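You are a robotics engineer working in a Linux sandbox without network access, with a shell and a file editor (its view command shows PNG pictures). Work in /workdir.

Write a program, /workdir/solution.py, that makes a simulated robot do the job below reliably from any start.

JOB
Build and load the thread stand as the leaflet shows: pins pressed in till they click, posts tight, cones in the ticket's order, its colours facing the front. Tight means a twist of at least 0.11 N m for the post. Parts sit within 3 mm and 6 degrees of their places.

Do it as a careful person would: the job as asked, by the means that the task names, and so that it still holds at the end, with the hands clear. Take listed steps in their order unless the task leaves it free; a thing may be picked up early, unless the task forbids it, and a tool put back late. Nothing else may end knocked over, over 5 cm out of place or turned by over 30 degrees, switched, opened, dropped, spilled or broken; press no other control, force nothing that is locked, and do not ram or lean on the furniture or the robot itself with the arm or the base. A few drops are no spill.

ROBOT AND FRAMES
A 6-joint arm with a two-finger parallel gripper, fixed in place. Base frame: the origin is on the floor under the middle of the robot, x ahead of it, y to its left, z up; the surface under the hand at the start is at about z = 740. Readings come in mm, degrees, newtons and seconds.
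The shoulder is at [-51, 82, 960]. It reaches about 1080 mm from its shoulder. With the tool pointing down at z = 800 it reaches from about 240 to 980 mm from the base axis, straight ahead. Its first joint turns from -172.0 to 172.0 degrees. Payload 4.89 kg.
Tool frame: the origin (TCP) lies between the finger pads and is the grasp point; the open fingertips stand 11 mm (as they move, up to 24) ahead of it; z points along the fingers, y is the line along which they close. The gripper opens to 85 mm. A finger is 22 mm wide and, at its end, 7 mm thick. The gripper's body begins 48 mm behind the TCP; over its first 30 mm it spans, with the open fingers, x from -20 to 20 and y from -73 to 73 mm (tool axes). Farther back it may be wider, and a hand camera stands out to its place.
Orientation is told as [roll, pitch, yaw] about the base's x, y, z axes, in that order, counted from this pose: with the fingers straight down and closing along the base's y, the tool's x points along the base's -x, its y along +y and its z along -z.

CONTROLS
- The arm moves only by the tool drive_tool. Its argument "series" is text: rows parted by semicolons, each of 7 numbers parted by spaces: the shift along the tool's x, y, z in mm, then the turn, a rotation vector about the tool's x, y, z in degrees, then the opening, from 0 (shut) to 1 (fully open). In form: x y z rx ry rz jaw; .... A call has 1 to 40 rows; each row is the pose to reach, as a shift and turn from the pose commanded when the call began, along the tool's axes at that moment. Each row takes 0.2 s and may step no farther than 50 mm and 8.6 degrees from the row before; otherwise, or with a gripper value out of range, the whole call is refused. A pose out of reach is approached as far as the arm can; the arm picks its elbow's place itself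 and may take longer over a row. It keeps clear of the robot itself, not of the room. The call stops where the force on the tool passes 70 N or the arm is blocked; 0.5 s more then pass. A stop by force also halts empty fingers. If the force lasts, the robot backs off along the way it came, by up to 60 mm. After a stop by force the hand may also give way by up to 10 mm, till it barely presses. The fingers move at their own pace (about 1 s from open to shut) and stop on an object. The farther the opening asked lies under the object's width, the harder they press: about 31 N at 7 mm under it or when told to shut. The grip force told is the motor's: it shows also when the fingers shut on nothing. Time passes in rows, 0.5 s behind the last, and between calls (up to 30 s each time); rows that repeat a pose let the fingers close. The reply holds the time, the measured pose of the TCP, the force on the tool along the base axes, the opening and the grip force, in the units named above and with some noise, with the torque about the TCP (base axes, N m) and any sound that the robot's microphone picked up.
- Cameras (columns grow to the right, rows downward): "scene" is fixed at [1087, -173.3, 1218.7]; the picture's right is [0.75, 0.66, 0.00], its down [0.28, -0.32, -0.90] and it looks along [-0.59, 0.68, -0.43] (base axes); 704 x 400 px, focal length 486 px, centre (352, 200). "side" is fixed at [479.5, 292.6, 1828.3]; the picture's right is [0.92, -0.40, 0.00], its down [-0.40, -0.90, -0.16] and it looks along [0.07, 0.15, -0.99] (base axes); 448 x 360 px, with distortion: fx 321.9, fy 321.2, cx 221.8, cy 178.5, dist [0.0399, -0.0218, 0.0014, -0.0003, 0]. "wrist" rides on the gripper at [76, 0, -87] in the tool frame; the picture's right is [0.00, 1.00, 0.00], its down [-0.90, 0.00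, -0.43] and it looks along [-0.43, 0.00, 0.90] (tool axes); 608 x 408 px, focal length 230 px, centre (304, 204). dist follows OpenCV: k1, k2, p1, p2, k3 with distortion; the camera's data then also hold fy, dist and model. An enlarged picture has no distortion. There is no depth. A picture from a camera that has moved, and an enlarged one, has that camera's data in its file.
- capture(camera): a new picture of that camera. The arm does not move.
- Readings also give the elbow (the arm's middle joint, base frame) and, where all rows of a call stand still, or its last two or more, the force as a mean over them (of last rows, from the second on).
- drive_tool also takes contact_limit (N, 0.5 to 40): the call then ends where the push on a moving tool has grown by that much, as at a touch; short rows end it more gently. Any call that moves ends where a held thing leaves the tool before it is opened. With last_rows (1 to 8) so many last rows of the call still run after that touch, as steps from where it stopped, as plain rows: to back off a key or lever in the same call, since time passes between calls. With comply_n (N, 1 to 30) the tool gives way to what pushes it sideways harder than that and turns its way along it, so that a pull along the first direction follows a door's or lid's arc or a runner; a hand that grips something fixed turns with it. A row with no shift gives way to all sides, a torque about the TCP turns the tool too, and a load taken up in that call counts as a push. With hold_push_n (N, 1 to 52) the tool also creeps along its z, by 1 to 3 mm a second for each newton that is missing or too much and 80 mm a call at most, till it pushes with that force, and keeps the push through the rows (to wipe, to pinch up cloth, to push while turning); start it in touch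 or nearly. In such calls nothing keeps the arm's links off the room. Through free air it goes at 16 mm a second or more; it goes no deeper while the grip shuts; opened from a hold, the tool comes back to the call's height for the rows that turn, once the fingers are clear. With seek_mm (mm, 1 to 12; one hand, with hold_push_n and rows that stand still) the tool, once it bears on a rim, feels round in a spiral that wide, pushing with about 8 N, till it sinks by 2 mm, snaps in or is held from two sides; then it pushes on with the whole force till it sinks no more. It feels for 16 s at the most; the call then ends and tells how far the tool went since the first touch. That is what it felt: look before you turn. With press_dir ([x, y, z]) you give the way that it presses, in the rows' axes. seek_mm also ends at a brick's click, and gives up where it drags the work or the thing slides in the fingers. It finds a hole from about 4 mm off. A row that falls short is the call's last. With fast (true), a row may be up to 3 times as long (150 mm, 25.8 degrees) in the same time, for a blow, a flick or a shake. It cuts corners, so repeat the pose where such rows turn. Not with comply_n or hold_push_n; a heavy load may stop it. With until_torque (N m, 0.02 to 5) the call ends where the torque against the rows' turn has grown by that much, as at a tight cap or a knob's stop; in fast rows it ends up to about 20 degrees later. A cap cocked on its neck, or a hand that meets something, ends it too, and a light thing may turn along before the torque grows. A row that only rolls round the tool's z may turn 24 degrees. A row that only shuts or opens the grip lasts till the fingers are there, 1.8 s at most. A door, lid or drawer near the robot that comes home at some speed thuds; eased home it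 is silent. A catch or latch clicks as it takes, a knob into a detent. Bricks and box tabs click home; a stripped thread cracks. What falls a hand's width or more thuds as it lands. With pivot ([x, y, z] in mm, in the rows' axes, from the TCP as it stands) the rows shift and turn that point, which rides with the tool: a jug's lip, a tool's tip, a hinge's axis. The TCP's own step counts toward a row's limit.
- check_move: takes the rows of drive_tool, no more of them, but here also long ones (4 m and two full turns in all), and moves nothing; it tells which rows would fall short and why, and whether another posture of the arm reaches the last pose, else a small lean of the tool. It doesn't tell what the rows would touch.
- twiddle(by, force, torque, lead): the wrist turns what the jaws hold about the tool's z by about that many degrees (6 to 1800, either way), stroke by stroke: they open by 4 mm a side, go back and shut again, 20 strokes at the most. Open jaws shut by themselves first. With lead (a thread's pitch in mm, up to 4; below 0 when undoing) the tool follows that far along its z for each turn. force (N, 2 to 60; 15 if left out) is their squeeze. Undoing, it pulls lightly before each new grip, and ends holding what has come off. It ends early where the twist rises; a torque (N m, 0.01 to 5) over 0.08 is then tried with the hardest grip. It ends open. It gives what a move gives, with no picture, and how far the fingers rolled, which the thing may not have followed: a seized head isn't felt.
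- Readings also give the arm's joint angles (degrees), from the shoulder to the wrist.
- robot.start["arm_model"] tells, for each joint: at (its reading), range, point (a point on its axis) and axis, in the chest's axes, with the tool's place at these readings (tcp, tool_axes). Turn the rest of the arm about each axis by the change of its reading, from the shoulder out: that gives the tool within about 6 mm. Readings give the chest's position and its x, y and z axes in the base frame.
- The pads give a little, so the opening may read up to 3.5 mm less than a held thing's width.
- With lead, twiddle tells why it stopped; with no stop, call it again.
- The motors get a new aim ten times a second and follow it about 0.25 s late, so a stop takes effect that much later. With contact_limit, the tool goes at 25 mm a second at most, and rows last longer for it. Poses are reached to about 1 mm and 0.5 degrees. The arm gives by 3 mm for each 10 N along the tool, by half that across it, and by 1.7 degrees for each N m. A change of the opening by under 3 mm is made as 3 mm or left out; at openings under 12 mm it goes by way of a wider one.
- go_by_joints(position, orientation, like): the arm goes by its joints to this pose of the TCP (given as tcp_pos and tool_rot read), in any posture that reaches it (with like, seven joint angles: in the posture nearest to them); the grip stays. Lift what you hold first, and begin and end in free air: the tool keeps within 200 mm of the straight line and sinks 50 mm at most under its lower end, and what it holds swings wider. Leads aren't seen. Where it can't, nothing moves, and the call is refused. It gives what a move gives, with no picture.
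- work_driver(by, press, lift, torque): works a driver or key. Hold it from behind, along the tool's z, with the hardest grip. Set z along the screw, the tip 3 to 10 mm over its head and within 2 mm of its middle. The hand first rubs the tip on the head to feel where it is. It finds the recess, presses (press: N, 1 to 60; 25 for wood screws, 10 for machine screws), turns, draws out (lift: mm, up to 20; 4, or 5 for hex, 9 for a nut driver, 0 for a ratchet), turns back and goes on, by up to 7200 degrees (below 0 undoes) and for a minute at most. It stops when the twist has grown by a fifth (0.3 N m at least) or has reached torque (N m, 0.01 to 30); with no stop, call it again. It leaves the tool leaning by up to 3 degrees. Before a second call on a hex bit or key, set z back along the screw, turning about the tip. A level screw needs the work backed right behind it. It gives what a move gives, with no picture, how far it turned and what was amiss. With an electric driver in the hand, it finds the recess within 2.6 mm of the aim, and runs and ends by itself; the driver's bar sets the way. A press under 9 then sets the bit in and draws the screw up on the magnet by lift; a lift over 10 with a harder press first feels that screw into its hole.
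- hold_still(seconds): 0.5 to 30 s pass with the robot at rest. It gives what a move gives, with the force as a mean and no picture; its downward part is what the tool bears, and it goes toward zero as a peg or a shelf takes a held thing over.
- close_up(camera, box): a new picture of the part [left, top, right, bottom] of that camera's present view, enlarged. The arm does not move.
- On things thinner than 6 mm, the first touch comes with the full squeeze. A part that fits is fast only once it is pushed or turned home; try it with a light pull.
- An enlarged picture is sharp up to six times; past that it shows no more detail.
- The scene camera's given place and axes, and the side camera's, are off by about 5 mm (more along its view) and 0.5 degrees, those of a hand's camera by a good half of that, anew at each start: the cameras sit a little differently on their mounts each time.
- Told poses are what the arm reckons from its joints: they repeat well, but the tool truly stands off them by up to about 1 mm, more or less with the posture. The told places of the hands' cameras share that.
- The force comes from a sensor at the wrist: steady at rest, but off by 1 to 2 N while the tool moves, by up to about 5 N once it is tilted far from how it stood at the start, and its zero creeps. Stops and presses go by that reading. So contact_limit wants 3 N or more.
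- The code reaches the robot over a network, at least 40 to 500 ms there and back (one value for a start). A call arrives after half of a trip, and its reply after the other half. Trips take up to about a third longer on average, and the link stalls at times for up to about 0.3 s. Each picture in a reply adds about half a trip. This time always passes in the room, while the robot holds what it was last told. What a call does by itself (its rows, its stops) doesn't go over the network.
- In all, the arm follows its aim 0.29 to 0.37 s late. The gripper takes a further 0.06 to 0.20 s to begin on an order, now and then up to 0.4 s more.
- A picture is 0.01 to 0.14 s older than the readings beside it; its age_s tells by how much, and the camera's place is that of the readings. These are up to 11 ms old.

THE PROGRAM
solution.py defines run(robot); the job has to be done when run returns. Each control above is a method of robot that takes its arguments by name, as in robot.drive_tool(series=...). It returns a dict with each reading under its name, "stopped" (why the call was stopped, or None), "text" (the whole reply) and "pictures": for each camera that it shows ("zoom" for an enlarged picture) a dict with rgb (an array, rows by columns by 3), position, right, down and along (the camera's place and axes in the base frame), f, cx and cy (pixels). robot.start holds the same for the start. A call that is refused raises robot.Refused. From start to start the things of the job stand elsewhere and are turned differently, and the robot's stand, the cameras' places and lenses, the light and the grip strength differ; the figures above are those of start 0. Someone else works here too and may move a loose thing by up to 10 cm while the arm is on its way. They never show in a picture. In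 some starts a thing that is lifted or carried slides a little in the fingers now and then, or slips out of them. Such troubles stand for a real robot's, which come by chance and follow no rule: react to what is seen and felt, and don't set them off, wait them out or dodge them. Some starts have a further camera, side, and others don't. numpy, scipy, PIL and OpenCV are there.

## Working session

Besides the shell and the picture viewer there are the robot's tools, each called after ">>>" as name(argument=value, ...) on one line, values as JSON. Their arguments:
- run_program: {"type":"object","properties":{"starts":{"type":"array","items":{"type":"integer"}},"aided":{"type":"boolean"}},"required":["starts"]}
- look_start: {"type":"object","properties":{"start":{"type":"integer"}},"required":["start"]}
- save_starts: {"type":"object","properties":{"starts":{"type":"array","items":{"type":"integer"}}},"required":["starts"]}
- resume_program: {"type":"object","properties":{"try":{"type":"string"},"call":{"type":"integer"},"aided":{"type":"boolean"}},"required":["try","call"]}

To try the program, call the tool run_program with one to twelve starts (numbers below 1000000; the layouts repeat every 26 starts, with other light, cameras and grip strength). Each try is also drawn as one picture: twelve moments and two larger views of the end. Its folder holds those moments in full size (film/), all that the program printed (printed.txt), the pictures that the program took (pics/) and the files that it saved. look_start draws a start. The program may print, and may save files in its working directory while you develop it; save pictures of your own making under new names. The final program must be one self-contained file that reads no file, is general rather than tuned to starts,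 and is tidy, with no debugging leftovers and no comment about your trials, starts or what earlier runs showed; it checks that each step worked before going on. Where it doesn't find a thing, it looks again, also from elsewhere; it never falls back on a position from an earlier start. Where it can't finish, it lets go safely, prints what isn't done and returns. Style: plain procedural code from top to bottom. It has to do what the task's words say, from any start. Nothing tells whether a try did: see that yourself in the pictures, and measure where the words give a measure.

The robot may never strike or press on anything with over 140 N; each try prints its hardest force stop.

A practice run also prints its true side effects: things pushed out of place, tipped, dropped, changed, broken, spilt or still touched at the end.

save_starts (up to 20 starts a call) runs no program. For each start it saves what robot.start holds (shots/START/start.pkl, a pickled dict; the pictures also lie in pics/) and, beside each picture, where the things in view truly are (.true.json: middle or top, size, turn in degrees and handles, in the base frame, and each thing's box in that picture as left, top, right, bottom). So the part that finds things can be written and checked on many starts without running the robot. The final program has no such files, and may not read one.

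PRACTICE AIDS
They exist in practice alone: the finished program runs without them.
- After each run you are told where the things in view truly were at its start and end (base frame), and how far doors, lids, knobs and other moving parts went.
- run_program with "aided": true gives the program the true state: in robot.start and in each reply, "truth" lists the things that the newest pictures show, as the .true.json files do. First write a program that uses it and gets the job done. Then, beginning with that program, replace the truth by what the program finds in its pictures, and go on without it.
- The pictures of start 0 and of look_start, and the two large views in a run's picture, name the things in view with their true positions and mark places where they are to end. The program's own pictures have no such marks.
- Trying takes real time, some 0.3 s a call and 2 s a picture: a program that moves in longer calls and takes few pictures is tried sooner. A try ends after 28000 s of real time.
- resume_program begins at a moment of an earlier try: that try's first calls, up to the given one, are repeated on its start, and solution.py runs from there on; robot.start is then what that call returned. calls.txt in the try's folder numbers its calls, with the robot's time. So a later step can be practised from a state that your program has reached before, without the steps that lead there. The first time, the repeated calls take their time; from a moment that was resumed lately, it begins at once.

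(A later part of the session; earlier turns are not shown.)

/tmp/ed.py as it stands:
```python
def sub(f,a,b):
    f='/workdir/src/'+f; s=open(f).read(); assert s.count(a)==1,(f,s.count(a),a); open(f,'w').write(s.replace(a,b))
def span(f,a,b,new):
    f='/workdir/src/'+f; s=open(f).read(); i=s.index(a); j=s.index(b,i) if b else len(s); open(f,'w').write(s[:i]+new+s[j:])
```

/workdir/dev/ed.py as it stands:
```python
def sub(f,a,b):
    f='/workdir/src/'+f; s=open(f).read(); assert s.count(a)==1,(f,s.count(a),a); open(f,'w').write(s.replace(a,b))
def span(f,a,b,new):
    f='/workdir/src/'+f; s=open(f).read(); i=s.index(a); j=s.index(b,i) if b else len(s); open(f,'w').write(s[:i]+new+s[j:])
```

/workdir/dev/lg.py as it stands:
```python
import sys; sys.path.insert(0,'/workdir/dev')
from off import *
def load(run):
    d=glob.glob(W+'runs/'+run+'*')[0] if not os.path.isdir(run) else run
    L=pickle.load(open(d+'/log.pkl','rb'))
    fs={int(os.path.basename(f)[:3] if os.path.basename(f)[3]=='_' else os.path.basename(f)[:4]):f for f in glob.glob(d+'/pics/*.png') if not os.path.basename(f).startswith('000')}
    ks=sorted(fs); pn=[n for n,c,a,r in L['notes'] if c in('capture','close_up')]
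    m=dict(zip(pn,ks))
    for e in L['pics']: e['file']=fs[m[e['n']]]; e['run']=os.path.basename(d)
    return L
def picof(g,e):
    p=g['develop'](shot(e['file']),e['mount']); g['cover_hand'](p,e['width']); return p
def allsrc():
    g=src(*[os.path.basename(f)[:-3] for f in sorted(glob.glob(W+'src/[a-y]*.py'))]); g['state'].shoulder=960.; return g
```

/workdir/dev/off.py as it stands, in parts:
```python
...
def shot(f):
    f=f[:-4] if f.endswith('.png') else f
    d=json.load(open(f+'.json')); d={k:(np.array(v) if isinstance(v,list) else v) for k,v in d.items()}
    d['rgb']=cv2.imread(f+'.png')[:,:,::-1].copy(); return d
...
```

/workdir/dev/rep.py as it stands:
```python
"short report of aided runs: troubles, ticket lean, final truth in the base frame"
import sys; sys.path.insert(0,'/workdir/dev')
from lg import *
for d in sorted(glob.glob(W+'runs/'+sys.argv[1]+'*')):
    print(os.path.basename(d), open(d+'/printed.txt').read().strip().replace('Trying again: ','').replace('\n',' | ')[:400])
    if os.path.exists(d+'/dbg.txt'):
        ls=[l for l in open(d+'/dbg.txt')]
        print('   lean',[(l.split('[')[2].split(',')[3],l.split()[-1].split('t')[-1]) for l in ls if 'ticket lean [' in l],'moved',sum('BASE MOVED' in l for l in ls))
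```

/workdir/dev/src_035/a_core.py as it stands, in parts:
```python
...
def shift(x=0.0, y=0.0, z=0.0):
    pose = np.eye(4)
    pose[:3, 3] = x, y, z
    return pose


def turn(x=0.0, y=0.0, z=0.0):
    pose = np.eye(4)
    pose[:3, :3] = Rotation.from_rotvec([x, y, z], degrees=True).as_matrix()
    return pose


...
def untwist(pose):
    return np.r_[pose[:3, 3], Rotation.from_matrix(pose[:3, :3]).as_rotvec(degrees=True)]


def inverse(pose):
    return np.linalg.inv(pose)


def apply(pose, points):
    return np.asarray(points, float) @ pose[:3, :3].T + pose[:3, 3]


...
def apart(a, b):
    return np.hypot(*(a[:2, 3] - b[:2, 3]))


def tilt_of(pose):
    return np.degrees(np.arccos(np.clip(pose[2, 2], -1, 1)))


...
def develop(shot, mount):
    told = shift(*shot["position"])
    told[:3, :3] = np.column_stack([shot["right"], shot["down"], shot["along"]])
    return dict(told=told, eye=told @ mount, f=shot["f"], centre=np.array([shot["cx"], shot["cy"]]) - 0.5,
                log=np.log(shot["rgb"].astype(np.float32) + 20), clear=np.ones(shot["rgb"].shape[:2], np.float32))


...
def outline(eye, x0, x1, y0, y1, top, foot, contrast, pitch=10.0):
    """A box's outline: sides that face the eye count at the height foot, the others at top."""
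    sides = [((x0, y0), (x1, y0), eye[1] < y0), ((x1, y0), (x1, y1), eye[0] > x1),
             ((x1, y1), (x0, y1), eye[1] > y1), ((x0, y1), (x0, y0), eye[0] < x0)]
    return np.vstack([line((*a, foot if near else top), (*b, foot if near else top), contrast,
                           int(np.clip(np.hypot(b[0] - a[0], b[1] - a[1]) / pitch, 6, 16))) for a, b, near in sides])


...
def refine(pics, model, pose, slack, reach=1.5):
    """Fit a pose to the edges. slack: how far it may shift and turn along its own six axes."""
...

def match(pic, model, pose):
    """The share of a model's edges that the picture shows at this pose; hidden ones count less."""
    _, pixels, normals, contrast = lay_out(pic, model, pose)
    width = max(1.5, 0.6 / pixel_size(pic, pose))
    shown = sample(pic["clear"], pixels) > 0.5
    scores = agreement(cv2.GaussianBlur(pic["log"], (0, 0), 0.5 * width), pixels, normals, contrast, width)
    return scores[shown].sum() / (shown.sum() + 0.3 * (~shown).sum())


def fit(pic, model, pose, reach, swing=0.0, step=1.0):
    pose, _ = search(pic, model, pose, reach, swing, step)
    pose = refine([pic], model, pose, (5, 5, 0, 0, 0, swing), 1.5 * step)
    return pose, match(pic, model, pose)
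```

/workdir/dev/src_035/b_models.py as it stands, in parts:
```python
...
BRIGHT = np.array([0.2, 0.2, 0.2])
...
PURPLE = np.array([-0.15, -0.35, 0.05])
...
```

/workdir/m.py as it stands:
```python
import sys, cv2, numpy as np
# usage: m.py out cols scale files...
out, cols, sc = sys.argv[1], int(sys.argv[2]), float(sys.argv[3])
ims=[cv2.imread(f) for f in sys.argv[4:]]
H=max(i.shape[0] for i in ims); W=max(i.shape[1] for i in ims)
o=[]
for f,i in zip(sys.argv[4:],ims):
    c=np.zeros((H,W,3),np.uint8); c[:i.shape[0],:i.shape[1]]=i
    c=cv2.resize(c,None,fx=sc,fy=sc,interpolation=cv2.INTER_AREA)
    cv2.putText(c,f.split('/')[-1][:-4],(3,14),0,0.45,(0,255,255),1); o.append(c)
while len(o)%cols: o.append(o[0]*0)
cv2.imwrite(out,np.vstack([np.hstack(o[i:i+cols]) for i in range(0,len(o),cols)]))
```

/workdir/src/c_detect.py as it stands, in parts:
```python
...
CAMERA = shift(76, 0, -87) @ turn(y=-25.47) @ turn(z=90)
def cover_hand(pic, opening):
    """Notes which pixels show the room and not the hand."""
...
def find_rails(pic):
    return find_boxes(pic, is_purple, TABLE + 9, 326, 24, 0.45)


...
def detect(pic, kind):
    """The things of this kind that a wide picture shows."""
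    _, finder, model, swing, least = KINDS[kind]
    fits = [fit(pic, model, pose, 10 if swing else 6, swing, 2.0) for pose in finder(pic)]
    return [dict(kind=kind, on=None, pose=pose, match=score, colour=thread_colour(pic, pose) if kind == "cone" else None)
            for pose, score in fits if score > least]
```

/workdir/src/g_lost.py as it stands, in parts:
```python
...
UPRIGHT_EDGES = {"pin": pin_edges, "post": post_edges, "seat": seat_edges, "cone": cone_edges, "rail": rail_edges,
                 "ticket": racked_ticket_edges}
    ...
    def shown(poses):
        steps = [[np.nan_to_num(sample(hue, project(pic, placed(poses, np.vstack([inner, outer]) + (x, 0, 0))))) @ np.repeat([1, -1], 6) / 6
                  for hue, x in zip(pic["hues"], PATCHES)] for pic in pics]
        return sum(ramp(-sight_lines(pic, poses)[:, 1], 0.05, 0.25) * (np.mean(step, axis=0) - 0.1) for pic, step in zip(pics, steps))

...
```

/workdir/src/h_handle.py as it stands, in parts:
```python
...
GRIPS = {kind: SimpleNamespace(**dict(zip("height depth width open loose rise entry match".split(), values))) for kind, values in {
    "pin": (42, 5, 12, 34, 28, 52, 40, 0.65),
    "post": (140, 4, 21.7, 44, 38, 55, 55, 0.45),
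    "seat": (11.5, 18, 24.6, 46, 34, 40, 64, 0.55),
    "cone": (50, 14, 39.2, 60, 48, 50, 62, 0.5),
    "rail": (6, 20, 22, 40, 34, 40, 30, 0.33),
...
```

>>> run_program(starts=[101,94,108,102,99,118,119,117,104,105])

```text
start 101: the program ran to its end; ended at 1011 s after 379 calls; force stops 0; side effects: none; picture: runs/046_start101/film.png
truly, at the start (base frame, mm): cone seat middle [428.0, 411.0, 751.0], turned 124.0 degrees; embroidery cone middle [864.0, 142.0, 783.0], turned -57.0 degrees; cone seat middle [281.0, 777.0, 751.0], turned 152.0 degrees; embroidery cone middle [990.0, 443.0, 783.0], turned -32.0 degrees; cone seat middle [506.0, 605.0, 751.0], turned 15.0 degrees; embroidery cone middle [648.0, 257.0, 783.0], turned -45.0 degrees; cone seat middle [615.0, 370.0, 751.0], turned 65.0 degrees; embroidery cone middle [948.0, 269.0, 783.0], turned -7.0 degrees; guide rail middle [784.0, 564.0, 746.0], turned -49.0 degrees; colour ticket middle [750.0, 282.0, 772.0], turned -47.0 degrees; spool pin middle [453.0, 813.0, 788.0], turned -59.0 degrees; spool pin middle [479.0, 770.0, 788.0], turned -59.0 degrees; spool pin middle [505.0, 728.0, 788.0], turned -59.0 degrees; spool pin middle [531.0, 685.0, 788.0], turned -59.0 degrees; post middle [513.0, 831.0, 826.0], turned -59.0 degrees; post middle [574.0, 728.0, 826.0], turned -59.0 degrees
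truly, at the end (base frame, mm): cone seat middle [634.0, 553.0, 771.0], turned 94.0 degrees; embroidery cone middle [635.0, 553.0, 808.0], turned -133.0 degrees; cone seat middle [765.0, 422.0, 771.0], turned 152.0 degrees; embroidery cone middle [677.0, 508.0, 808.0], turned -2.0 degrees; cone seat middle [722.0, 466.0, 771.0], turned -15.0 degrees; embroidery cone middle [721.0, 467.0, 808.0], turned 0.0 degrees; cone seat middle [677.0, 509.0, 771.0], turned 79.0 degrees; embroidery cone middle [765.0, 422.0, 808.0], turned -53.0 degrees; guide rail middle [699.0, 488.0, 916.0], turned 135.0 degrees; colour ticket middle [669.0, 456.0, 784.0], turned -45.0 degrees; spool pin middle [634.0, 554.0, 783.0], turned 15.0 degrees; spool pin middle [678.0, 510.0, 783.0], turned -135.0 degrees; spool pin middle [722.0, 466.0, 783.0], turned -135.0 degrees; spool pin middle [765.0, 422.0, 783.0], turned -105.0 degrees; post middle [595.0, 592.0, 843.0], turned -57.0 degrees; post middle [805.0, 383.0, 843.0], turned -57.0 degrees
Done.

start 94: the program ran to its end; ended at 1025 s after 385 calls; force stops 0; side effects: none; picture: runs/046_start94/film.png
truly, at the start (base frame, mm): cone seat middle [428.0, 442.0, 751.0], turned -26.0 degrees; embroidery cone middle [866.0, 52.0, 783.0], turned 48.0 degrees; cone seat middle [289.0, 567.0, 751.0], turned -106.0 degrees; embroidery cone middle [916.0, 308.0, 783.0], turned -7.0 degrees; cone seat middle [587.0, 368.0, 751.0], turned 28.0 degrees; embroidery cone middle [816.0, 220.0, 783.0], turned -21.0 degrees; cone seat middle [521.0, 403.0, 751.0], turned 123.0 degrees; embroidery cone middle [1015.0, 284.0, 783.0], turned -13.0 degrees; guide rail middle [788.0, 499.0, 746.0], turned -33.0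 degrees; colour ticket middle [635.0, 210.0, 772.0], turned -33.0 degrees; spool pin middle [389.0, 665.0, 788.0], turned -52.0 degrees; spool pin middle [420.0, 625.0, 788.0], turned -52.0 degrees; spool pin middle [450.0, 586.0, 788.0], turned -52.0 degrees; spool pin middle [481.0, 546.0, 788.0], turned -52.0 degrees; post middle [446.0, 690.0, 826.0], turned -52.0 degrees; post middle [519.0, 595.0, 826.0], turned -52.0 degrees
truly, at the end (base frame, mm): cone seat middle [722.0, 396.0, 771.0], turned -23.0 degrees; embroidery cone middle [634.0, 484.0, 808.0], turned -12.0 degrees; cone seat middle [634.0, 483.0, 771.0], turned -167.0 degrees; embroidery cone middle [678.0, 440.0, 808.0], turned 38.0 degrees; cone seat middle [766.0, 352.0, 771.0], turned -2.0 degrees; embroidery cone middle [722.0, 396.0, 808.0], turned -66.0 degrees; cone seat middle [678.0, 439.0, 771.0], turned 123.0 degrees; embroidery cone middle [766.0, 352.0, 808.0], turned -73.0 degrees; guide rail middle [700.0, 417.0, 916.0], turned 135.0 degrees; colour ticket middle [669.0, 385.0, 784.0], turned -45.0 degrees; spool pin middle [634.0, 483.0, 783.0], turned -91.0 degrees; spool pin middle [678.0, 439.0, 783.0], turned -121.0 degrees; spool pin middle [722.0, 395.0, 783.0], turned 14.0 degrees; spool pin middle [766.0, 352.0, 783.0], turned -106.0 degrees; post middle [595.0, 522.0, 843.0], turned -70.0 degrees; post middle [804.0, 313.0, 843.0], turned -60.0 degrees
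Trying again: the seat is not where it was seen
Done.

start 108: the program ran to its end; ended at 1060 s after 389 calls; force stops 0; side effects: none; picture: runs/046_start108/film.png
truly, at the start (base frame, mm): cone seat middle [308.0, 589.0, 751.0], turned 105.0 degrees; embroidery cone middle [782.0, 149.0, 783.0], turned 56.0 degrees; cone seat middle [442.0, 907.0, 751.0], turned 57.0 degrees; embroidery cone middle [876.0, 393.0, 783.0], turned -26.0 degrees; cone seat middle [324.0, 847.0, 751.0], turned 72.0 degrees; embroidery cone middle [687.0, 217.0, 783.0], turned 25.0 degrees; cone seat middle [425.0, 496.0, 751.0], turned -112.0 degrees; embroidery cone middle [939.0, 342.0, 783.0], turned -72.0 degrees; guide rail middle [718.0, 578.0, 746.0], turned -38.0 degrees; colour ticket middle [514.0, 354.0, 772.0], turned -53.0 degrees; spool pin middle [362.0, 748.0, 788.0], turned -47.0 degrees; spool pin middle [396.0, 712.0, 788.0], turned -47.0 degrees; spool pin middle [430.0, 675.0, 788.0], turned -47.0 degrees; spool pin middle [464.0, 638.0, 788.0], turned -47.0 degrees; post middle [417.0, 778.0, 826.0], turned -47.0 degrees; post middle [498.0, 690.0, 826.0], turned -47.0 degrees
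truly, at the end (base frame, mm): cone seat middle [607.0, 510.0, 771.0], turned 105.0 degrees; embroidery cone middle [564.0, 554.0, 808.0], turned -4.0 degrees; cone seat middle [695.0, 422.0, 771.0], turned 12.0 degrees; embroidery cone middle [608.0, 510.0, 808.0], turned -72.0 degrees; cone seat middle [652.0, 466.0, 771.0], turned 72.0 degrees; embroidery cone middle [651.0, 466.0, 808.0], turned -19.0 degrees; cone seat middle [563.0, 553.0, 771.0], turned -82.0 degrees; embroidery cone middle [695.0, 423.0, 808.0], turned -148.0 degrees; guide rail middle [630.0, 488.0, 916.0], turned 135.0 degrees; colour ticket middle [597.0, 454.0, 784.0], turned -45.0 degrees; spool pin middle [563.0, 553.0, 783.0], turned -75.0 degrees; spool pin middle [607.0, 509.0, 783.0], turned -119.0 degrees; spool pin middle [651.0, 466.0, 783.0], turned 30.0 degrees; spool pin middle [695.0, 422.0, 783.0], turned 0.0 degrees; post middle [524.0, 592.0, 843.0], turned -27.0 degrees; post middle [734.0, 384.0, 843.0], turned -44.0 degrees
Done.

start 102: the program ran to its end; ended at 1093 s after 373 calls; force stops 0; side effects: none; picture: runs/046_start102/film.png
truly, at the start (base frame, mm): cone seat middle [510.0, 836.0, 751.0], turned -71.0 degrees; embroidery cone middle [758.0, 106.0, 783.0], turned 79.0 degrees; cone seat middle [272.0, 659.0, 751.0], turned 147.0 degrees; embroidery cone middle [790.0, 324.0, 783.0], turned -15.0 degrees; cone seat middle [382.0, 536.0, 751.0], turned -25.0 degrees; embroidery cone middle [715.0, 203.0, 783.0], turned -46.0 degrees; cone seat middle [498.0, 391.0, 751.0], turned 85.0 degrees; embroidery cone middle [821.0, 170.0, 783.0], turned 72.0 degrees; guide rail middle [695.0, 606.0, 746.0], turned -44.0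 degrees; colour ticket middle [654.0, 284.0, 772.0], turned -54.0 degrees; spool pin middle [335.0, 757.0, 788.0], turned -42.0 degrees; spool pin middle [372.0, 723.0, 788.0], turned -42.0 degrees; spool pin middle [409.0, 689.0, 788.0], turned -42.0 degrees; spool pin middle [446.0, 655.0, 788.0], turned -42.0 degrees; post middle [387.0, 791.0, 826.0], turned -42.0 degrees; post middle [476.0, 710.0, 826.0], turned -42.0 degrees
truly, at the end (base frame, mm): cone seat middle [695.0, 422.0, 771.0], turned -87.0 degrees; embroidery cone middle [565.0, 553.0, 808.0], turned 34.0 degrees; cone seat middle [652.0, 466.0, 771.0], turned 147.0 degrees; embroidery cone middle [608.0, 509.0, 808.0], turned -89.0 degrees; cone seat middle [608.0, 509.0, 771.0], turned -26.0 degrees; embroidery cone middle [652.0, 465.0, 808.0], turned -1.0 degrees; cone seat middle [564.0, 553.0, 771.0], turned 114.0 degrees; embroidery cone middle [696.0, 422.0, 808.0], turned 132.0 degrees; guide rail middle [629.0, 488.0, 916.0], turned -45.0 degrees; colour ticket middle [595.0, 455.0, 784.0], turned -45.0 degrees; spool pin middle [564.0, 553.0, 783.0], turned -92.0 degrees; spool pin middle [607.0, 509.0, 783.0], turned -122.0 degrees; spool pin middle [651.0, 466.0, 783.0], turned 68.0 degrees; spool pin middle [695.0, 422.0, 783.0], turned -105.0 degrees; post middle [525.0, 592.0, 843.0], turned -43.0 degrees; post middle [734.0, 383.0, 843.0], turned -44.0 degrees
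Trying again: the seat is not where it was seen
Done.

start 99: the program ran to its end; ended at 1034 s after 367 calls; force stops 0; side effects: none; picture: runs/046_start99/film.png
truly, at the start (base frame, mm): cone seat middle [272.0, 688.0, 751.0], turned 99.0 degrees; embroidery cone middle [813.0, 119.0, 783.0], turned -16.0 degrees; cone seat middle [453.0, 862.0, 751.0], turned -155.0 degrees; embroidery cone middle [908.0, 345.0, 783.0], turned -31.0 degrees; cone seat middle [369.0, 605.0, 751.0], turned -73.0 degrees; embroidery cone middle [736.0, 227.0, 783.0], turned -52.0 degrees; cone seat middle [448.0, 479.0, 751.0], turned -77.0 degrees; embroidery cone middle [943.0, 270.0, 783.0], turned -23.0 degrees; guide rail middle [766.0, 506.0, 746.0], turned -58.0 degrees; colour ticket middle [559.0, 305.0, 772.0], turned -61.0 degrees; spool pin middle [387.0, 692.0, 788.0], turned -32.0 degrees; spool pin middle [429.0, 665.0, 788.0], turned -32.0 degrees; spool pin middle [471.0, 639.0, 788.0], turned -32.0 degrees; spool pin middle [513.0, 612.0, 788.0], turned -32.0 degrees; post middle [431.0, 735.0, 826.0], turned -32.0 degrees; post middle [533.0, 671.0, 826.0], turned -32.0 degrees
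truly, at the end (base frame, mm): cone seat middle [687.0, 430.0, 771.0], turned 99.0 degrees; embroidery cone middle [599.0, 518.0, 808.0], turned -76.0 degrees; cone seat middle [731.0, 387.0, 771.0], turned 160.0 degrees; embroidery cone middle [644.0, 474.0, 808.0], turned 30.0 degrees; cone seat middle [643.0, 475.0, 771.0], turned -73.0 degrees; embroidery cone middle [688.0, 430.0, 808.0], turned 9.0 degrees; cone seat middle [599.0, 518.0, 771.0], turned -33.0 degrees; embroidery cone middle [731.0, 386.0, 808.0], turned -68.0 degrees; guide rail middle [665.0, 453.0, 916.0], turned -45.0 degrees; colour ticket middle [630.0, 419.0, 784.0], turned -45.0 degrees; spool pin middle [599.0, 518.0, 783.0], turned -75.0 degrees; spool pin middle [687.0, 431.0, 783.0], turned 45.0 degrees; spool pin middle [731.0, 387.0, 783.0], turned 60.0 degrees; spool pin middle [643.0, 474.0, 783.0], turned 0.0 degrees; post middle [560.0, 557.0, 843.0], turned -42.0 degrees; post middle [770.0, 348.0, 843.0], turned -27.0 degrees
Done.

start 118: the program ran to its end; ended at 1003 s after 367 calls; force stops 0; side effects: none; picture: runs/046_start118/film.png
truly, at the start (base frame, mm): cone seat middle [570.0, 800.0, 751.0], turned -171.0 degrees; embroidery cone middle [775.0, 27.0, 783.0], turned -12.0 degrees; cone seat middle [305.0, 410.0, 751.0], turned -146.0 degrees; embroidery cone middle [849.0, 215.0, 783.0], turned -31.0 degrees; cone seat middle [223.0, 630.0, 751.0], turned -14.0 degrees; embroidery cone middle [749.0, 129.0, 783.0], turned -46.0 degrees; cone seat middle [473.0, 279.0, 751.0], turned 99.0 degrees; embroidery cone middle [916.0, 158.0, 783.0], turned -159.0 degrees; guide rail middle [757.0, 393.0, 746.0], turned -44.0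 degrees; colour ticket middle [579.0, 201.0, 772.0], turned -30.0 degrees; spool pin middle [305.0, 556.0, 788.0], turned -29.0 degrees; spool pin middle [349.0, 531.0, 788.0], turned -29.0 degrees; spool pin middle [392.0, 507.0, 788.0], turned -29.0 degrees; spool pin middle [436.0, 482.0, 788.0], turned -29.0 degrees; post middle [348.0, 601.0, 826.0], turned -29.0 degrees; post middle [452.0, 542.0, 826.0], turned -29.0 degrees
truly, at the end (base frame, mm): cone seat middle [694.0, 280.0, 771.0], turned 143.0 degrees; embroidery cone middle [563.0, 412.0, 808.0], turned -71.0 degrees; cone seat middle [564.0, 412.0, 771.0], turned -117.0 degrees; embroidery cone middle [608.0, 368.0, 808.0], turned 14.0 degrees; cone seat middle [652.0, 325.0, 771.0], turned -14.0 degrees; embroidery cone middle [652.0, 324.0, 808.0], turned -91.0 degrees; cone seat middle [608.0, 368.0, 771.0], turned 99.0 degrees; embroidery cone middle [694.0, 280.0, 808.0], turned -99.0 degrees; guide rail middle [629.0, 346.0, 916.0], turned -45.0 degrees; colour ticket middle [596.0, 312.0, 784.0], turned -45.0 degrees; spool pin middle [607.0, 368.0, 783.0], turned 15.0 degrees; spool pin middle [695.0, 281.0, 783.0], turned 45.0 degrees; spool pin middle [651.0, 325.0, 783.0], turned 30.0 degrees; spool pin middle [564.0, 412.0, 783.0], turned -15.0 degrees; post middle [734.0, 242.0, 843.0], turned -29.0 degrees; post middle [525.0, 451.0, 843.0], turned -26.0 degrees
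Done.

start 119: the program ran to its end; ended at 1193 s after 385 calls; force stops 0; side effects: none; picture: runs/046_start119/film.png
truly, at the start (base frame, mm): cone seat middle [387.0, 897.0, 751.0], turned -40.0 degrees; embroidery cone middle [761.0, 110.0, 783.0], turned 166.0 degrees; cone seat middle [269.0, 815.0, 751.0], turned -48.0 degrees; embroidery cone middle [786.0, 345.0, 783.0], turned -44.0 degrees; cone seat middle [439.0, 433.0, 751.0], turned 74.0 degrees; embroidery cone middle [699.0, 239.0, 783.0], turned -14.0 degrees; cone seat middle [341.0, 548.0, 751.0], turned -83.0 degrees; embroidery cone middle [872.0, 191.0, 783.0], turned -31.0 degrees; guide rail middle [704.0, 532.0, 746.0], turned -41.0 degrees; colour ticket middle [481.0, 346.0, 772.0], turned -42.0 degrees; spool pin middle [382.0, 777.0, 788.0], turned -49.0 degrees; spool pin middle [415.0, 740.0, 788.0], turned -49.0 degrees; spool pin middle [448.0, 702.0, 788.0], turned -49.0 degrees; spool pin middle [481.0, 664.0, 788.0], turned -49.0 degrees; post middle [437.0, 806.0, 826.0], turned -49.0 degrees; post middle [516.0, 715.0, 826.0], turned -49.0 degrees
truly, at the end (base frame, mm): cone seat middle [695.0, 422.0, 771.0], turned -70.0 degrees; embroidery cone middle [564.0, 553.0, 808.0], turned 106.0 degrees; cone seat middle [651.0, 466.0, 771.0], turned -54.0 degrees; embroidery cone middle [607.0, 510.0, 808.0], turned -58.0 degrees; cone seat middle [564.0, 554.0, 771.0], turned 103.0 degrees; embroidery cone middle [651.0, 466.0, 808.0], turned -58.0 degrees; cone seat middle [607.0, 509.0, 771.0], turned -80.0 degrees; embroidery cone middle [695.0, 422.0, 808.0], turned 28.0 degrees; guide rail middle [629.0, 488.0, 916.0], turned 135.0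 degrees; colour ticket middle [597.0, 457.0, 784.0], turned -45.0 degrees; spool pin middle [563.0, 554.0, 783.0], turned -75.0 degrees; spool pin middle [607.0, 510.0, 783.0], turned -120.0 degrees; spool pin middle [651.0, 466.0, 783.0], turned 30.0 degrees; spool pin middle [695.0, 422.0, 783.0], turned -132.0 degrees; post middle [524.0, 592.0, 843.0], turned -41.0 degrees; post middle [734.0, 383.0, 843.0], turned -43.0 degrees
Done.

start 117: the program ran to its end; ended at 1051 s after 379 calls; force stops 0; side effects: none; picture: runs/046_start117/film.png
truly, at the start (base frame, mm): cone seat middle [396.0, 493.0, 751.0], turned -40.0 degrees; embroidery cone middle [677.0, 217.0, 783.0], turned -11.0 degrees; cone seat middle [177.0, 687.0, 751.0], turned 10.0 degrees; embroidery cone middle [864.0, 410.0, 783.0], turned -128.0 degrees; cone seat middle [346.0, 607.0, 751.0], turned 61.0 degrees; embroidery cone middle [734.0, 340.0, 783.0], turned -101.0 degrees; cone seat middle [619.0, 314.0, 751.0], turned 70.0 degrees; embroidery cone middle [780.0, 189.0, 783.0], turned -85.0 degrees; guide rail middle [709.0, 624.0, 746.0], turned -47.0 degrees; colour ticket middle [533.0, 378.0, 772.0], turned -41.0 degrees; spool pin middle [288.0, 775.0, 788.0], turned -20.0 degrees; spool pin middle [335.0, 757.0, 788.0], turned -20.0 degrees; spool pin middle [382.0, 740.0, 788.0], turned -20.0 degrees; spool pin middle [428.0, 722.0, 788.0], turned -20.0 degrees; post middle [323.0, 826.0, 826.0], turned -20.0 degrees; post middle [435.0, 784.0, 826.0], turned -20.0 degrees
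truly, at the end (base frame, mm): cone seat middle [528.0, 589.0, 771.0], turned -70.0 degrees; embroidery cone middle [527.0, 589.0, 808.0], turned -71.0 degrees; cone seat middle [660.0, 458.0, 771.0], turned 70.0 degrees; embroidery cone middle [572.0, 545.0, 808.0], turned -143.0 degrees; cone seat middle [616.0, 501.0, 771.0], turned 61.0 degrees; embroidery cone middle [616.0, 500.0, 808.0], turned -146.0 degrees; cone seat middle [572.0, 545.0, 771.0], turned 70.0 degrees; embroidery cone middle [659.0, 457.0, 808.0], turned -24.0 degrees; guide rail middle [594.0, 523.0, 916.0], turned 135.0 degrees; colour ticket middle [563.0, 491.0, 784.0], turned -45.0 degrees; spool pin middle [572.0, 545.0, 783.0], turned 34.0 degrees; spool pin middle [660.0, 458.0, 783.0], turned 63.0 degrees; spool pin middle [616.0, 501.0, 783.0], turned 34.0 degrees; spool pin middle [528.0, 589.0, 783.0], turned 0.0 degrees; post middle [698.0, 418.0, 843.0], turned -11.0 degrees; post middle [489.0, 628.0, 843.0], turned -30.0 degrees
Done.

start 104: the program ran to its end; ended at 1033 s after 389 calls; force stops 0; side effects: none; picture: runs/046_start104/film.png
truly, at the start (base frame, mm): cone seat middle [364.0, 647.0, 751.0], turned -101.0 degrees; embroidery cone middle [834.0, 222.0, 783.0], turned 48.0 degrees; cone seat middle [190.0, 746.0, 751.0], turned -74.0 degrees; embroidery cone middle [825.0, 421.0, 783.0], turned -34.0 degrees; cone seat middle [436.0, 476.0, 751.0], turned 117.0 degrees; embroidery cone middle [713.0, 293.0, 783.0], turned -99.0 degrees; cone seat middle [310.0, 705.0, 751.0], turned 165.0 degrees; embroidery cone middle [893.0, 315.0, 783.0], turned -93.0 degrees; guide rail middle [706.0, 602.0, 746.0], turned -52.0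 degrees; colour ticket middle [527.0, 311.0, 772.0], turned -66.0 degrees; spool pin middle [337.0, 861.0, 788.0], turned -64.0 degrees; spool pin middle [359.0, 816.0, 788.0], turned -64.0 degrees; spool pin middle [381.0, 771.0, 788.0], turned -64.0 degrees; spool pin middle [402.0, 726.0, 788.0], turned -64.0 degrees; post middle [398.0, 874.0, 826.0], turned -64.0 degrees; post middle [450.0, 766.0, 826.0], turned -64.0 degrees
truly, at the end (base frame, mm): cone seat middle [572.0, 545.0, 771.0], turned -101.0 degrees; embroidery cone middle [528.0, 590.0, 808.0], turned -12.0 degrees; cone seat middle [659.0, 457.0, 771.0], turned -87.0 degrees; embroidery cone middle [572.0, 546.0, 808.0], turned -79.0 degrees; cone seat middle [528.0, 590.0, 771.0], turned 87.0 degrees; embroidery cone middle [616.0, 501.0, 808.0], turned -53.0 degrees; cone seat middle [616.0, 501.0, 771.0], turned 165.0 degrees; embroidery cone middle [660.0, 457.0, 808.0], turned -33.0 degrees; guide rail middle [594.0, 523.0, 916.0], turned -45.0 degrees; colour ticket middle [562.0, 493.0, 784.0], turned -45.0 degrees; spool pin middle [528.0, 589.0, 783.0], turned -76.0 degrees; spool pin middle [572.0, 545.0, 783.0], turned -120.0 degrees; spool pin middle [616.0, 501.0, 783.0], turned -136.0 degrees; spool pin middle [660.0, 457.0, 783.0], turned -105.0 degrees; post middle [489.0, 628.0, 843.0], turned -57.0 degrees; post middle [699.0, 419.0, 843.0], turned -72.0 degrees
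Trying again: the seat is not where it was seen
Done.

start 105: the program ran to its end; ended at 1275 s after 480 calls; force stops 0; side effects: none; picture: runs/046_start105/film.png
truly, at the start (base frame, mm): cone seat middle [134.0, 588.0, 751.0], turned -89.0 degrees; embroidery cone middle [688.0, -53.0, 783.0], turned -4.0 degrees; cone seat middle [391.0, 239.0, 751.0], turned -24.0 degrees; embroidery cone middle [774.0, 194.0, 783.0], turned 29.0 degrees; cone seat middle [190.0, 444.0, 751.0], turned -118.0 degrees; embroidery cone middle [694.0, 159.0, 783.0], turned -59.0 degrees; cone seat middle [389.0, 356.0, 751.0], turned 35.0 degrees; embroidery cone middle [825.0, 91.0, 783.0], turned -80.0 degrees; guide rail middle [646.0, 408.0, 746.0], turned -44.0 degrees; colour ticket middle [495.0, 214.0, 772.0], turned -19.0 degrees; spool pin middle [252.0, 629.0, 788.0], turned -54.0 degrees; spool pin middle [281.0, 588.0, 788.0], turned -54.0 degrees; spool pin middle [310.0, 548.0, 788.0], turned -54.0 degrees; spool pin middle [340.0, 507.0, 788.0], turned -54.0 degrees; post middle [309.0, 652.0, 826.0], turned -54.0 degrees; post middle [380.0, 554.0, 826.0], turned -54.0 degrees
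truly, at the end (base frame, mm): cone seat middle [625.0, 281.0, 771.0], turned -44.0 degrees; embroidery cone middle [493.0, 413.0, 808.0], turned -49.0 degrees; cone seat middle [493.0, 413.0, 771.0], turned -54.0 degrees; embroidery cone middle [538.0, 368.0, 808.0], turned 85.0 degrees; cone seat middle [537.0, 368.0, 771.0], turned -119.0 degrees; embroidery cone middle [581.0, 324.0, 808.0], turned -103.0 degrees; cone seat middle [581.0, 324.0, 771.0], turned 35.0 degrees; embroidery cone middle [625.0, 280.0, 808.0], turned -19.0 degrees; guide rail middle [559.0, 346.0, 916.0], turned 135.0 degrees; colour ticket middle [527.0, 315.0, 784.0], turned -45.0 degrees; spool pin middle [493.0, 412.0, 783.0], turned -91.0 degrees; spool pin middle [537.0, 368.0, 783.0], turned 164.0 degrees; spool pin middle [581.0, 325.0, 783.0], turned 30.0 degrees; spool pin middle [625.0, 281.0, 783.0], turned -110.0 degrees; post middle [454.0, 451.0, 843.0], turned -56.0 degrees; post middle [663.0, 242.0, 843.0], turned -57.0 degrees
Trying again: the pin slipped out of the fingers
Trying again: the post slipped out of the fingers
Trying again: the rail is not where it was seen
Trying again: the rail is not where it was seen
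Done.
```

```bash
cd /workdir && cat > dev/ends.sh <<'E'
#!/bin/bash
# last close picture of each try of a run
fs=""; for d in /workdir/runs/$1_*; do cp $(ls $d/pics/*_zoom.png | sort -V | tail -1) /tmp/$(basename $d).png; fs="$fs /tmp/$(basename $d).png"; done
python3 /workdir/m.py /tmp/m.png 4 0.62 $fs
E
chmod +x dev/ends.sh; dev/ends.sh 046; python3 -c "
import cv2; print(cv2.imread('/workdir/runs/046_start99/film.png').shape)"
```

```text
(1000, 1280, 3)
```

View /tmp/m.png

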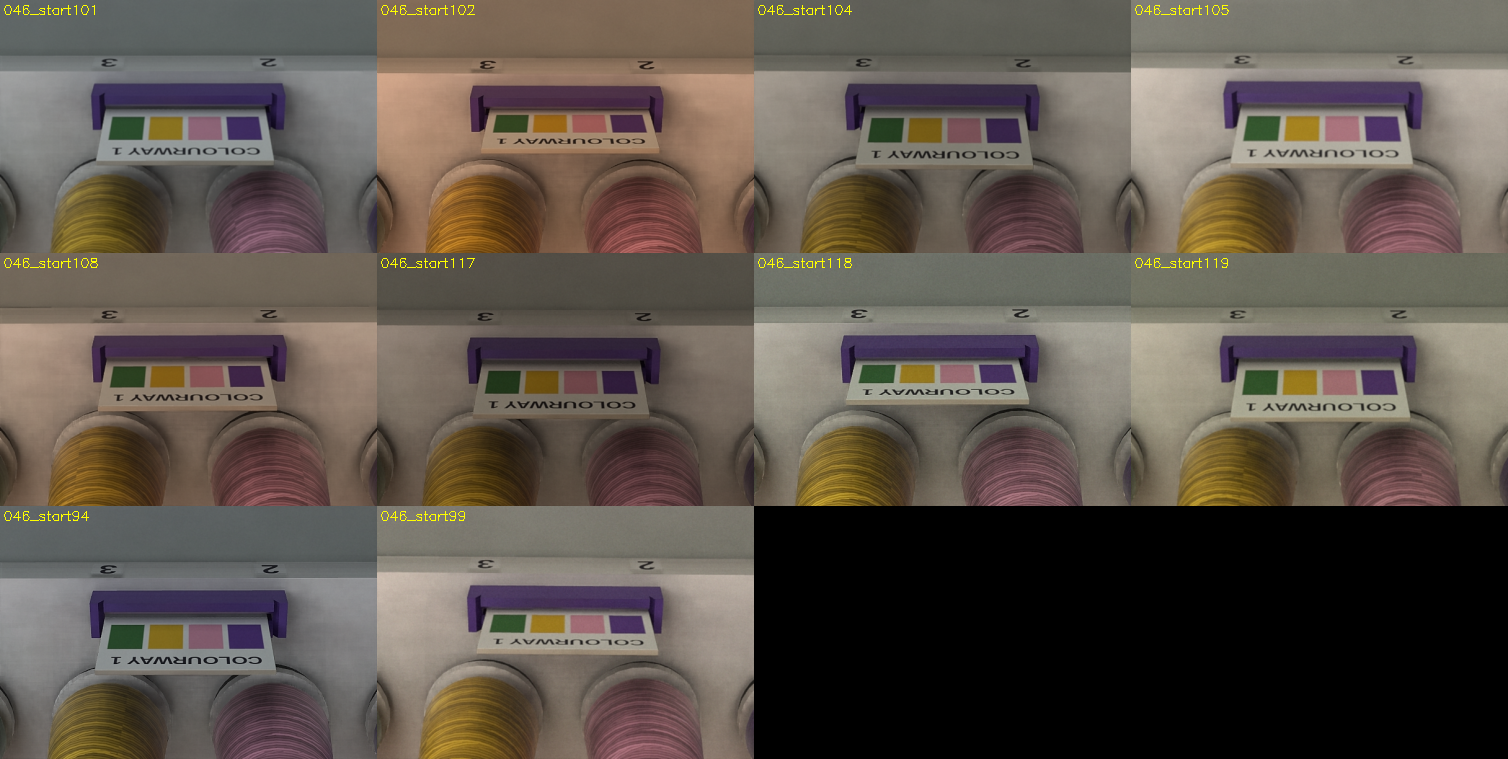

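```bash
cd /workdir && python3 dev/rep.py 044 | grep lean; cat > dev/lean.py <<'E'
"ticket lean from the last close picture of unaided tries"
import sys; sys.path.insert(0,'/workdir/dev')
from lg import *
g=allsrc(); st=g['state']; globals().update({k:v for k,v in g.items() if not k.startswith('__')})
st.order=pickle.loads(pickle.load(open(W+'runs/044_start75/log.pkl','rb'))['states'][260])[2]['order']
for d in sorted(glob.glob(W+'runs/'+sys.argv[1]+'_*')):
    f=max(glob.glob(d+'/pics/*_zoom.png'),key=lambda f:int(os.path.basename(f).split('_')[0])); pic=develop(shot(f),np.eye(4)); cover_hand(pic,85)
    e=pic['eye']; P=shift(*(e[:3,3]+e[:3,2]*(787-e[2,3])/e[2,2])[:2],760)@turn(z=-45)
    slot,sc=fit(pic,lambda eye:outline(eye,-35.6,35.6,-7,7,14,0,2*PURPLE-BRIGHT),P,12,1,0.7)
    seen=max((refine([pic],print_edges,slot@turn(x=l),(3,3,.3,20,0,2),2.) for l in (-5,0,5,10)),key=lambda p:match(pic,print_edges,p))
    o=untwist(inverse(slot)@seen); print(d[-3:].strip('t'),f"lean {o[3]:.1f} mid {np.round(apply(inverse(slot)@seen,(0,0,24))[:2],1)} m{match(pic,print_edges,seen):.2f}",end=' | ')
E
python3 dev/lean.py 046; echo; cd runs/046_start105/pics; ls *.png | sort -V | tail -24 | tr '\n' ' '; python3 /workdir/m.py /tmp/m.png 4 0.7 $(ls *_wrist.png | sort -V | tail -12)
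```

```text
   lean [(' 4.39', '4/4')] moved 0
   lean [(' 4.14', '4/4')] moved 0
   lean [(' 6.47', '6/6'), (' -2.41', '2/2')] moved 0
   lean [] moved 0
   lean [(' 6.47', '6/6'), (' -4.1', '4/4')] moved 0
   lean [(' 6.5', '7/6'), (' -3.7', '4/4')] moved 0
101 lean -2.3 mid [1.5 1.7] m0.82 | 102 lean 4.0 mid [-0.8 -0.9] m0.81 | 104 lean -3.8 mid [-0.9  1.7] m0.82 | 105 lean -4.7 mid [-0.4  1.3] m0.81 | 108 lean 0.3 mid [ 0.7 -0.4] m0.84 | 117 lean -2.3 mid [1.3 2.2] m0.81 | 118 lean 4.2 mid [ 0.4 -2.7] m0.84 | 119 lean -4.2 mid [-0.9  1.4] m0.85 | 94 lean -3.2 mid [0.7 1.3] m0.86 | 99 lean 4.4 mid [-1.  -1.8] m0.81 | 
414_zoom.png 422_wrist.png 434_wrist.png 437_wrist.png 440_wrist.png 443_wrist.png 446_wrist.png 449_wrist.png 451_wrist.png 454_zoom.png 456_zoom.png 458_zoom.png 460_zoom.png 463_zoom.png 465_zoom.png 467_zoom.png 469_zoom.png 472_wrist.png 481_wrist.png 487_wrist.png 490_zoom.png 498_wrist.png 515_zoom.png 527_zoom.png 
```

View /tmp/m.png

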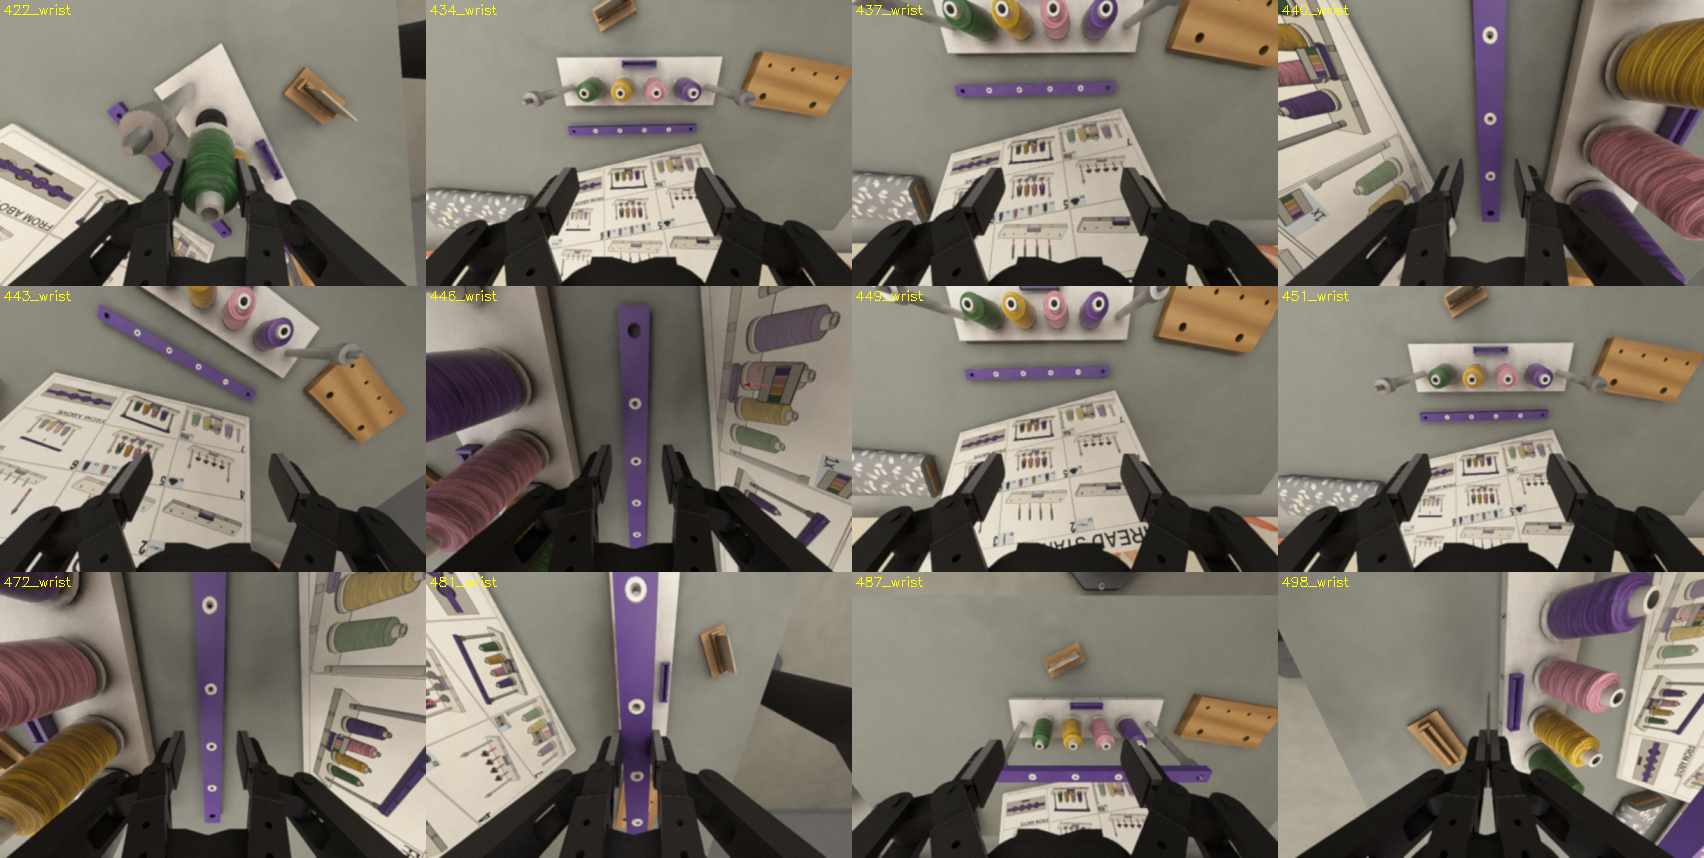

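```bash
cd /workdir && python3 - <<'E'
import sys; sys.path.insert(0,'dev')
from ed import *
sub('a_core.py','def match(pic, model, pose):','def match(pic, model, pose, hidden=0.3):')
sub('a_core.py','(shown.sum() + 0.3 * (~shown).sum())','(shown.sum() + hidden * (~shown).sum())')
E
cat > /tmp/c.py <<'E'
import sys,time; sys.path.insert(0,'/workdir/dev')
from lg import *
g=allsrc(); st=g['state']; g['dbg']=lambda *a:0
globals().update({k:v for k,v in g.items() if not k.startswith('__')})
rng=np.random.default_rng(0)
def loc(pic,kind,pose):
    E=UPRIGHT_EDGES[kind]
    seen,score=fit(pic,E,pose,12 if kind=='rail' else 5,2,0.7)
    xs=[s*x for x in range(6,120,2) for s in (1,-1)]; r=[match(pic,E,seen@shift(x),1) for x in xs]
    return seen,score,max(r)/max(match(pic,E,seen,1),1e-3),xs[np.argmax(r)]
cases={'rail':[],'ticket':[]}
for n in (440,446,472):
    pic=develop(shot(W+f'runs/046_start105/pics/{n}_wrist.png'),np.eye(4)); cover_hand(pic,40); cases['rail'].append((pic,shift(646,408,740)@turn(z=-44)))
    print(n,180-tilt_of(pic['eye']@inverse(CAMERA)),loc(pic,'rail',cases['rail'][-1][1])[1:])
pic=develop(shot(W+f'runs/037_start24/pics/376_wrist.png'),np.eye(4)); cover_hand(pic,40); print('moved',loc(pic,'rail',shift(695,606,740)@turn(z=-44))[1:])
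for d in sorted(glob.glob(W+'runs/03[0568]_*')+glob.glob(W+'runs/022_*')+glob.glob(W+'runs/04[1-4]_*')):
    if not os.path.exists(d+'/log.pkl'): continue
    try: L=load(d)
    except Exception: continue
    for e in L['pics']:
        if e.get('tag')=='locate' and e['kind'] in cases: cases[e['kind']].append((picof(g,e),e['guess']))
for kind in cases:
  own=[];al=[]
  for pic,guess in cases[kind]:
    seen,score,r,x=loc(pic,kind,guess)
    if score<0.33: continue
    own.append(r)
    for k in range(2):
        dx=rng.choice([-1,1])*rng.choice([62,rng.uniform(8,100),rng.uniform(8,40)]); dy=rng.normal(0,4)
        s2,sc,r,x=loc(pic,kind,seen@shift(dx,dy)@turn(z=rng.normal(0,1.5)))
        if sc>=GRIPS[kind].match and apart(s2,seen)>2: al.append(r)
  print(kind,'own',np.round(np.sort(own)[-8:],2),len(own),'aliased',np.round(np.sort(al)[:8],2),len(al))
E
time python3 /tmp/c.py
```

```text
440 0.05378385526535112 (np.float64(0.49244171077190063), np.float64(0.8728125702031035), -62)
446 0.0 (np.float64(0.35228038672979517), np.float64(0.9618346203995201), -62)
472 0.0 (np.float64(0.37453736575400176), np.float64(0.8325807571802198), 62)
moved (np.float64(0.42980515818446274), np.float64(0.9609087390341536), -62)
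rail own [0.82 0.82 0.82 0.83 0.87 0.89 0.9  0.96] 43 aliased [1.06 1.21 1.21 1.22 1.23 1.27 1.27 1.28] 27
ticket own [0.84 0.84 0.84 0.84 0.84 0.85 0.85 0.86] 33 aliased [1.06 1.14 1.19 1.24 1.34 1.42 1.43 1.46] 24
real	0m56.814s
user	0m53.316s
sys	0m3.635s
```

```bash
cd /workdir && sed -n '110,173p' src/c_detect.py; cat > /tmp/e.py <<'E'
import sys,time; sys.path.insert(0,'/workdir/dev')
from lg import *
g=allsrc(); st=g['state']; g['dbg']=lambda *a:0
globals().update({k:v for k,v in g.items() if not k.startswith('__')})
R=shift(646,408,740)@turn(z=-44)
for n in (440,446,472):
    pic=develop(shot(W+f'runs/046_start105/pics/{n}_wrist.png'),np.eye(4)); print(n,np.round(apply(inverse(R),(pic['eye']@inverse(CAMERA))[:3,3]),1))
for n in (434,437,443,449,451):
    pic=develop(shot(W+f'runs/046_start105/pics/{n}_wrist.png'),np.eye(4)); cover_hand(pic,85)
    print(n,[np.round(apply(inverse(R),p[:3,3])[:2]) for p in find_rails(pic)],[(np.round(apply(inverse(R),t['pose'][:3,3])[:2],1),round(t['match'],2)) for t in detect(pic,'rail')])
E
python3 /tmp/e.py
```

```text
    places, tint, _ = plan_view(pic, TABLE + 4)
    black = is_black(tint)
    return [shift(*places[cell][:2], TABLE) for cell in peaks(disc_mean(black, 21) - disc_mean(black, 32, 25), 0.5, 35)]


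def find_cones(pic):
    places, tint, _ = plan_view(pic, TABLE + 85)
    light = tint.min(-1)
    tube = disc_mean(light, 8, 5)
    scores = np.minimum(tube - disc_mean(light, 3), tube - disc_mean(light, 15, 10)) * (disc_mean(np.ptp(tint, axis=-1), 17, 10) > 0.15)
    return [shift(*places[cell][:2], TABLE) for cell in peaks(scores, 0.15, 35)]


def find_leaflets(pic):
    return [search(pic, leaflet_edges, pose_of(one("base")) @ shift(0, 240, -BASE_HEIGHT), 180, 40, 6.0)[0]]


# kind: how many there are, rough finder, edge model, search swing in degrees, least match
KINDS = {"base": (1, find_bases, base_edges, 3, 0.74),
         "leaflet": (1, find_leaflets, leaflet_edges, 3, 0.5),
         "holder": (1, find_holders, holder_edges, 5, 0.62),
         "stand": (1, find_stands, stand_edges, 8, 0.62),
         "rail": (1, find_rails, rail_edges, 3, 0.7),
         "seat": (4, find_seats, seat_edges, 0, 0.7),
         "cone": (4, find_cones, cone_edges, 0, 0.68)}

LOOSE = ["holder", "stand", "rail", "seat", "cone"]


def chroma(colour):
    """A colour for comparing: its hue and saturation count more than its lightness."""
    return colour - 0.6 * colour.mean()


def thread_colour(pic, pose):
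    points = np.vstack([ring(radius, 73, EITHER)[:, :3] for radius in (11, 13, 15)])
    return chroma(np.nanmedian(sample(pic["log"], project(pic, apply(pose, points))), axis=0) - pic["table"])


def patch_colours(pic, pose):
    """The four colours, from left to right, on the front of a ticket at this pose; None if it shows none."""
    def seen(points):
        return sample(pic["log"], project(pic, apply(pose, points)))

    paper = np.percentile(seen([(x, -1, 35) for x in range(-27, 28, 3)]), 70, axis=0)
    colours = [np.median(seen([(x + dx, -1, z) for dx in (-2.5, 0, 2.5) for z in (21, 24, 27)]), axis=0) - paper for x in PATCHES]
    return [chroma(colour) for colour in colours] if sum(np.ptp(colour) > 0.2 for colour in colours) >= 3 else None


def pair_up(wanted, seen):
    """For each wanted colour, the index of the seen colour that goes with it."""
    return list(linear_sum_assignment(np.nan_to_num([[((a - b) ** 2).sum() for b in seen] for a in wanted]))[1])


def in_order(colours):
    return colours is not None and pair_up(state.order, colours) == [0, 1, 2, 3]


def detect(pic, kind):
    """The things of this kind that a wide picture shows."""
    _, finder, model, swing, least = KINDS[kind]
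    fits = [fit(pic, model, pose, 10 if swing else 6, swing, 2.0) for pose in finder(pic)]
    return [dict(kind=kind, on=None, pose=pose, match=score, colour=thread_colour(pic, pose) if kind == "cone" else None)
            for pose, score in fits if score > least]
440 [-60.4   1.9  65.7]
446 [-60.5   1.9  65.9]
472 [ 1.5  0.5 66.7]
434 [array([ 1., -3.])] [(array([ 1.9, -1.8]), np.float64(0.87))]
437 [array([ 3., -1.])] []
443 [array([ 4., -2.])] []
449 [array([ 3., -2.])] []
451 [array([-0., -2.])] [(array([ 1.4, -1.7]), np.float64(0.87))]
```

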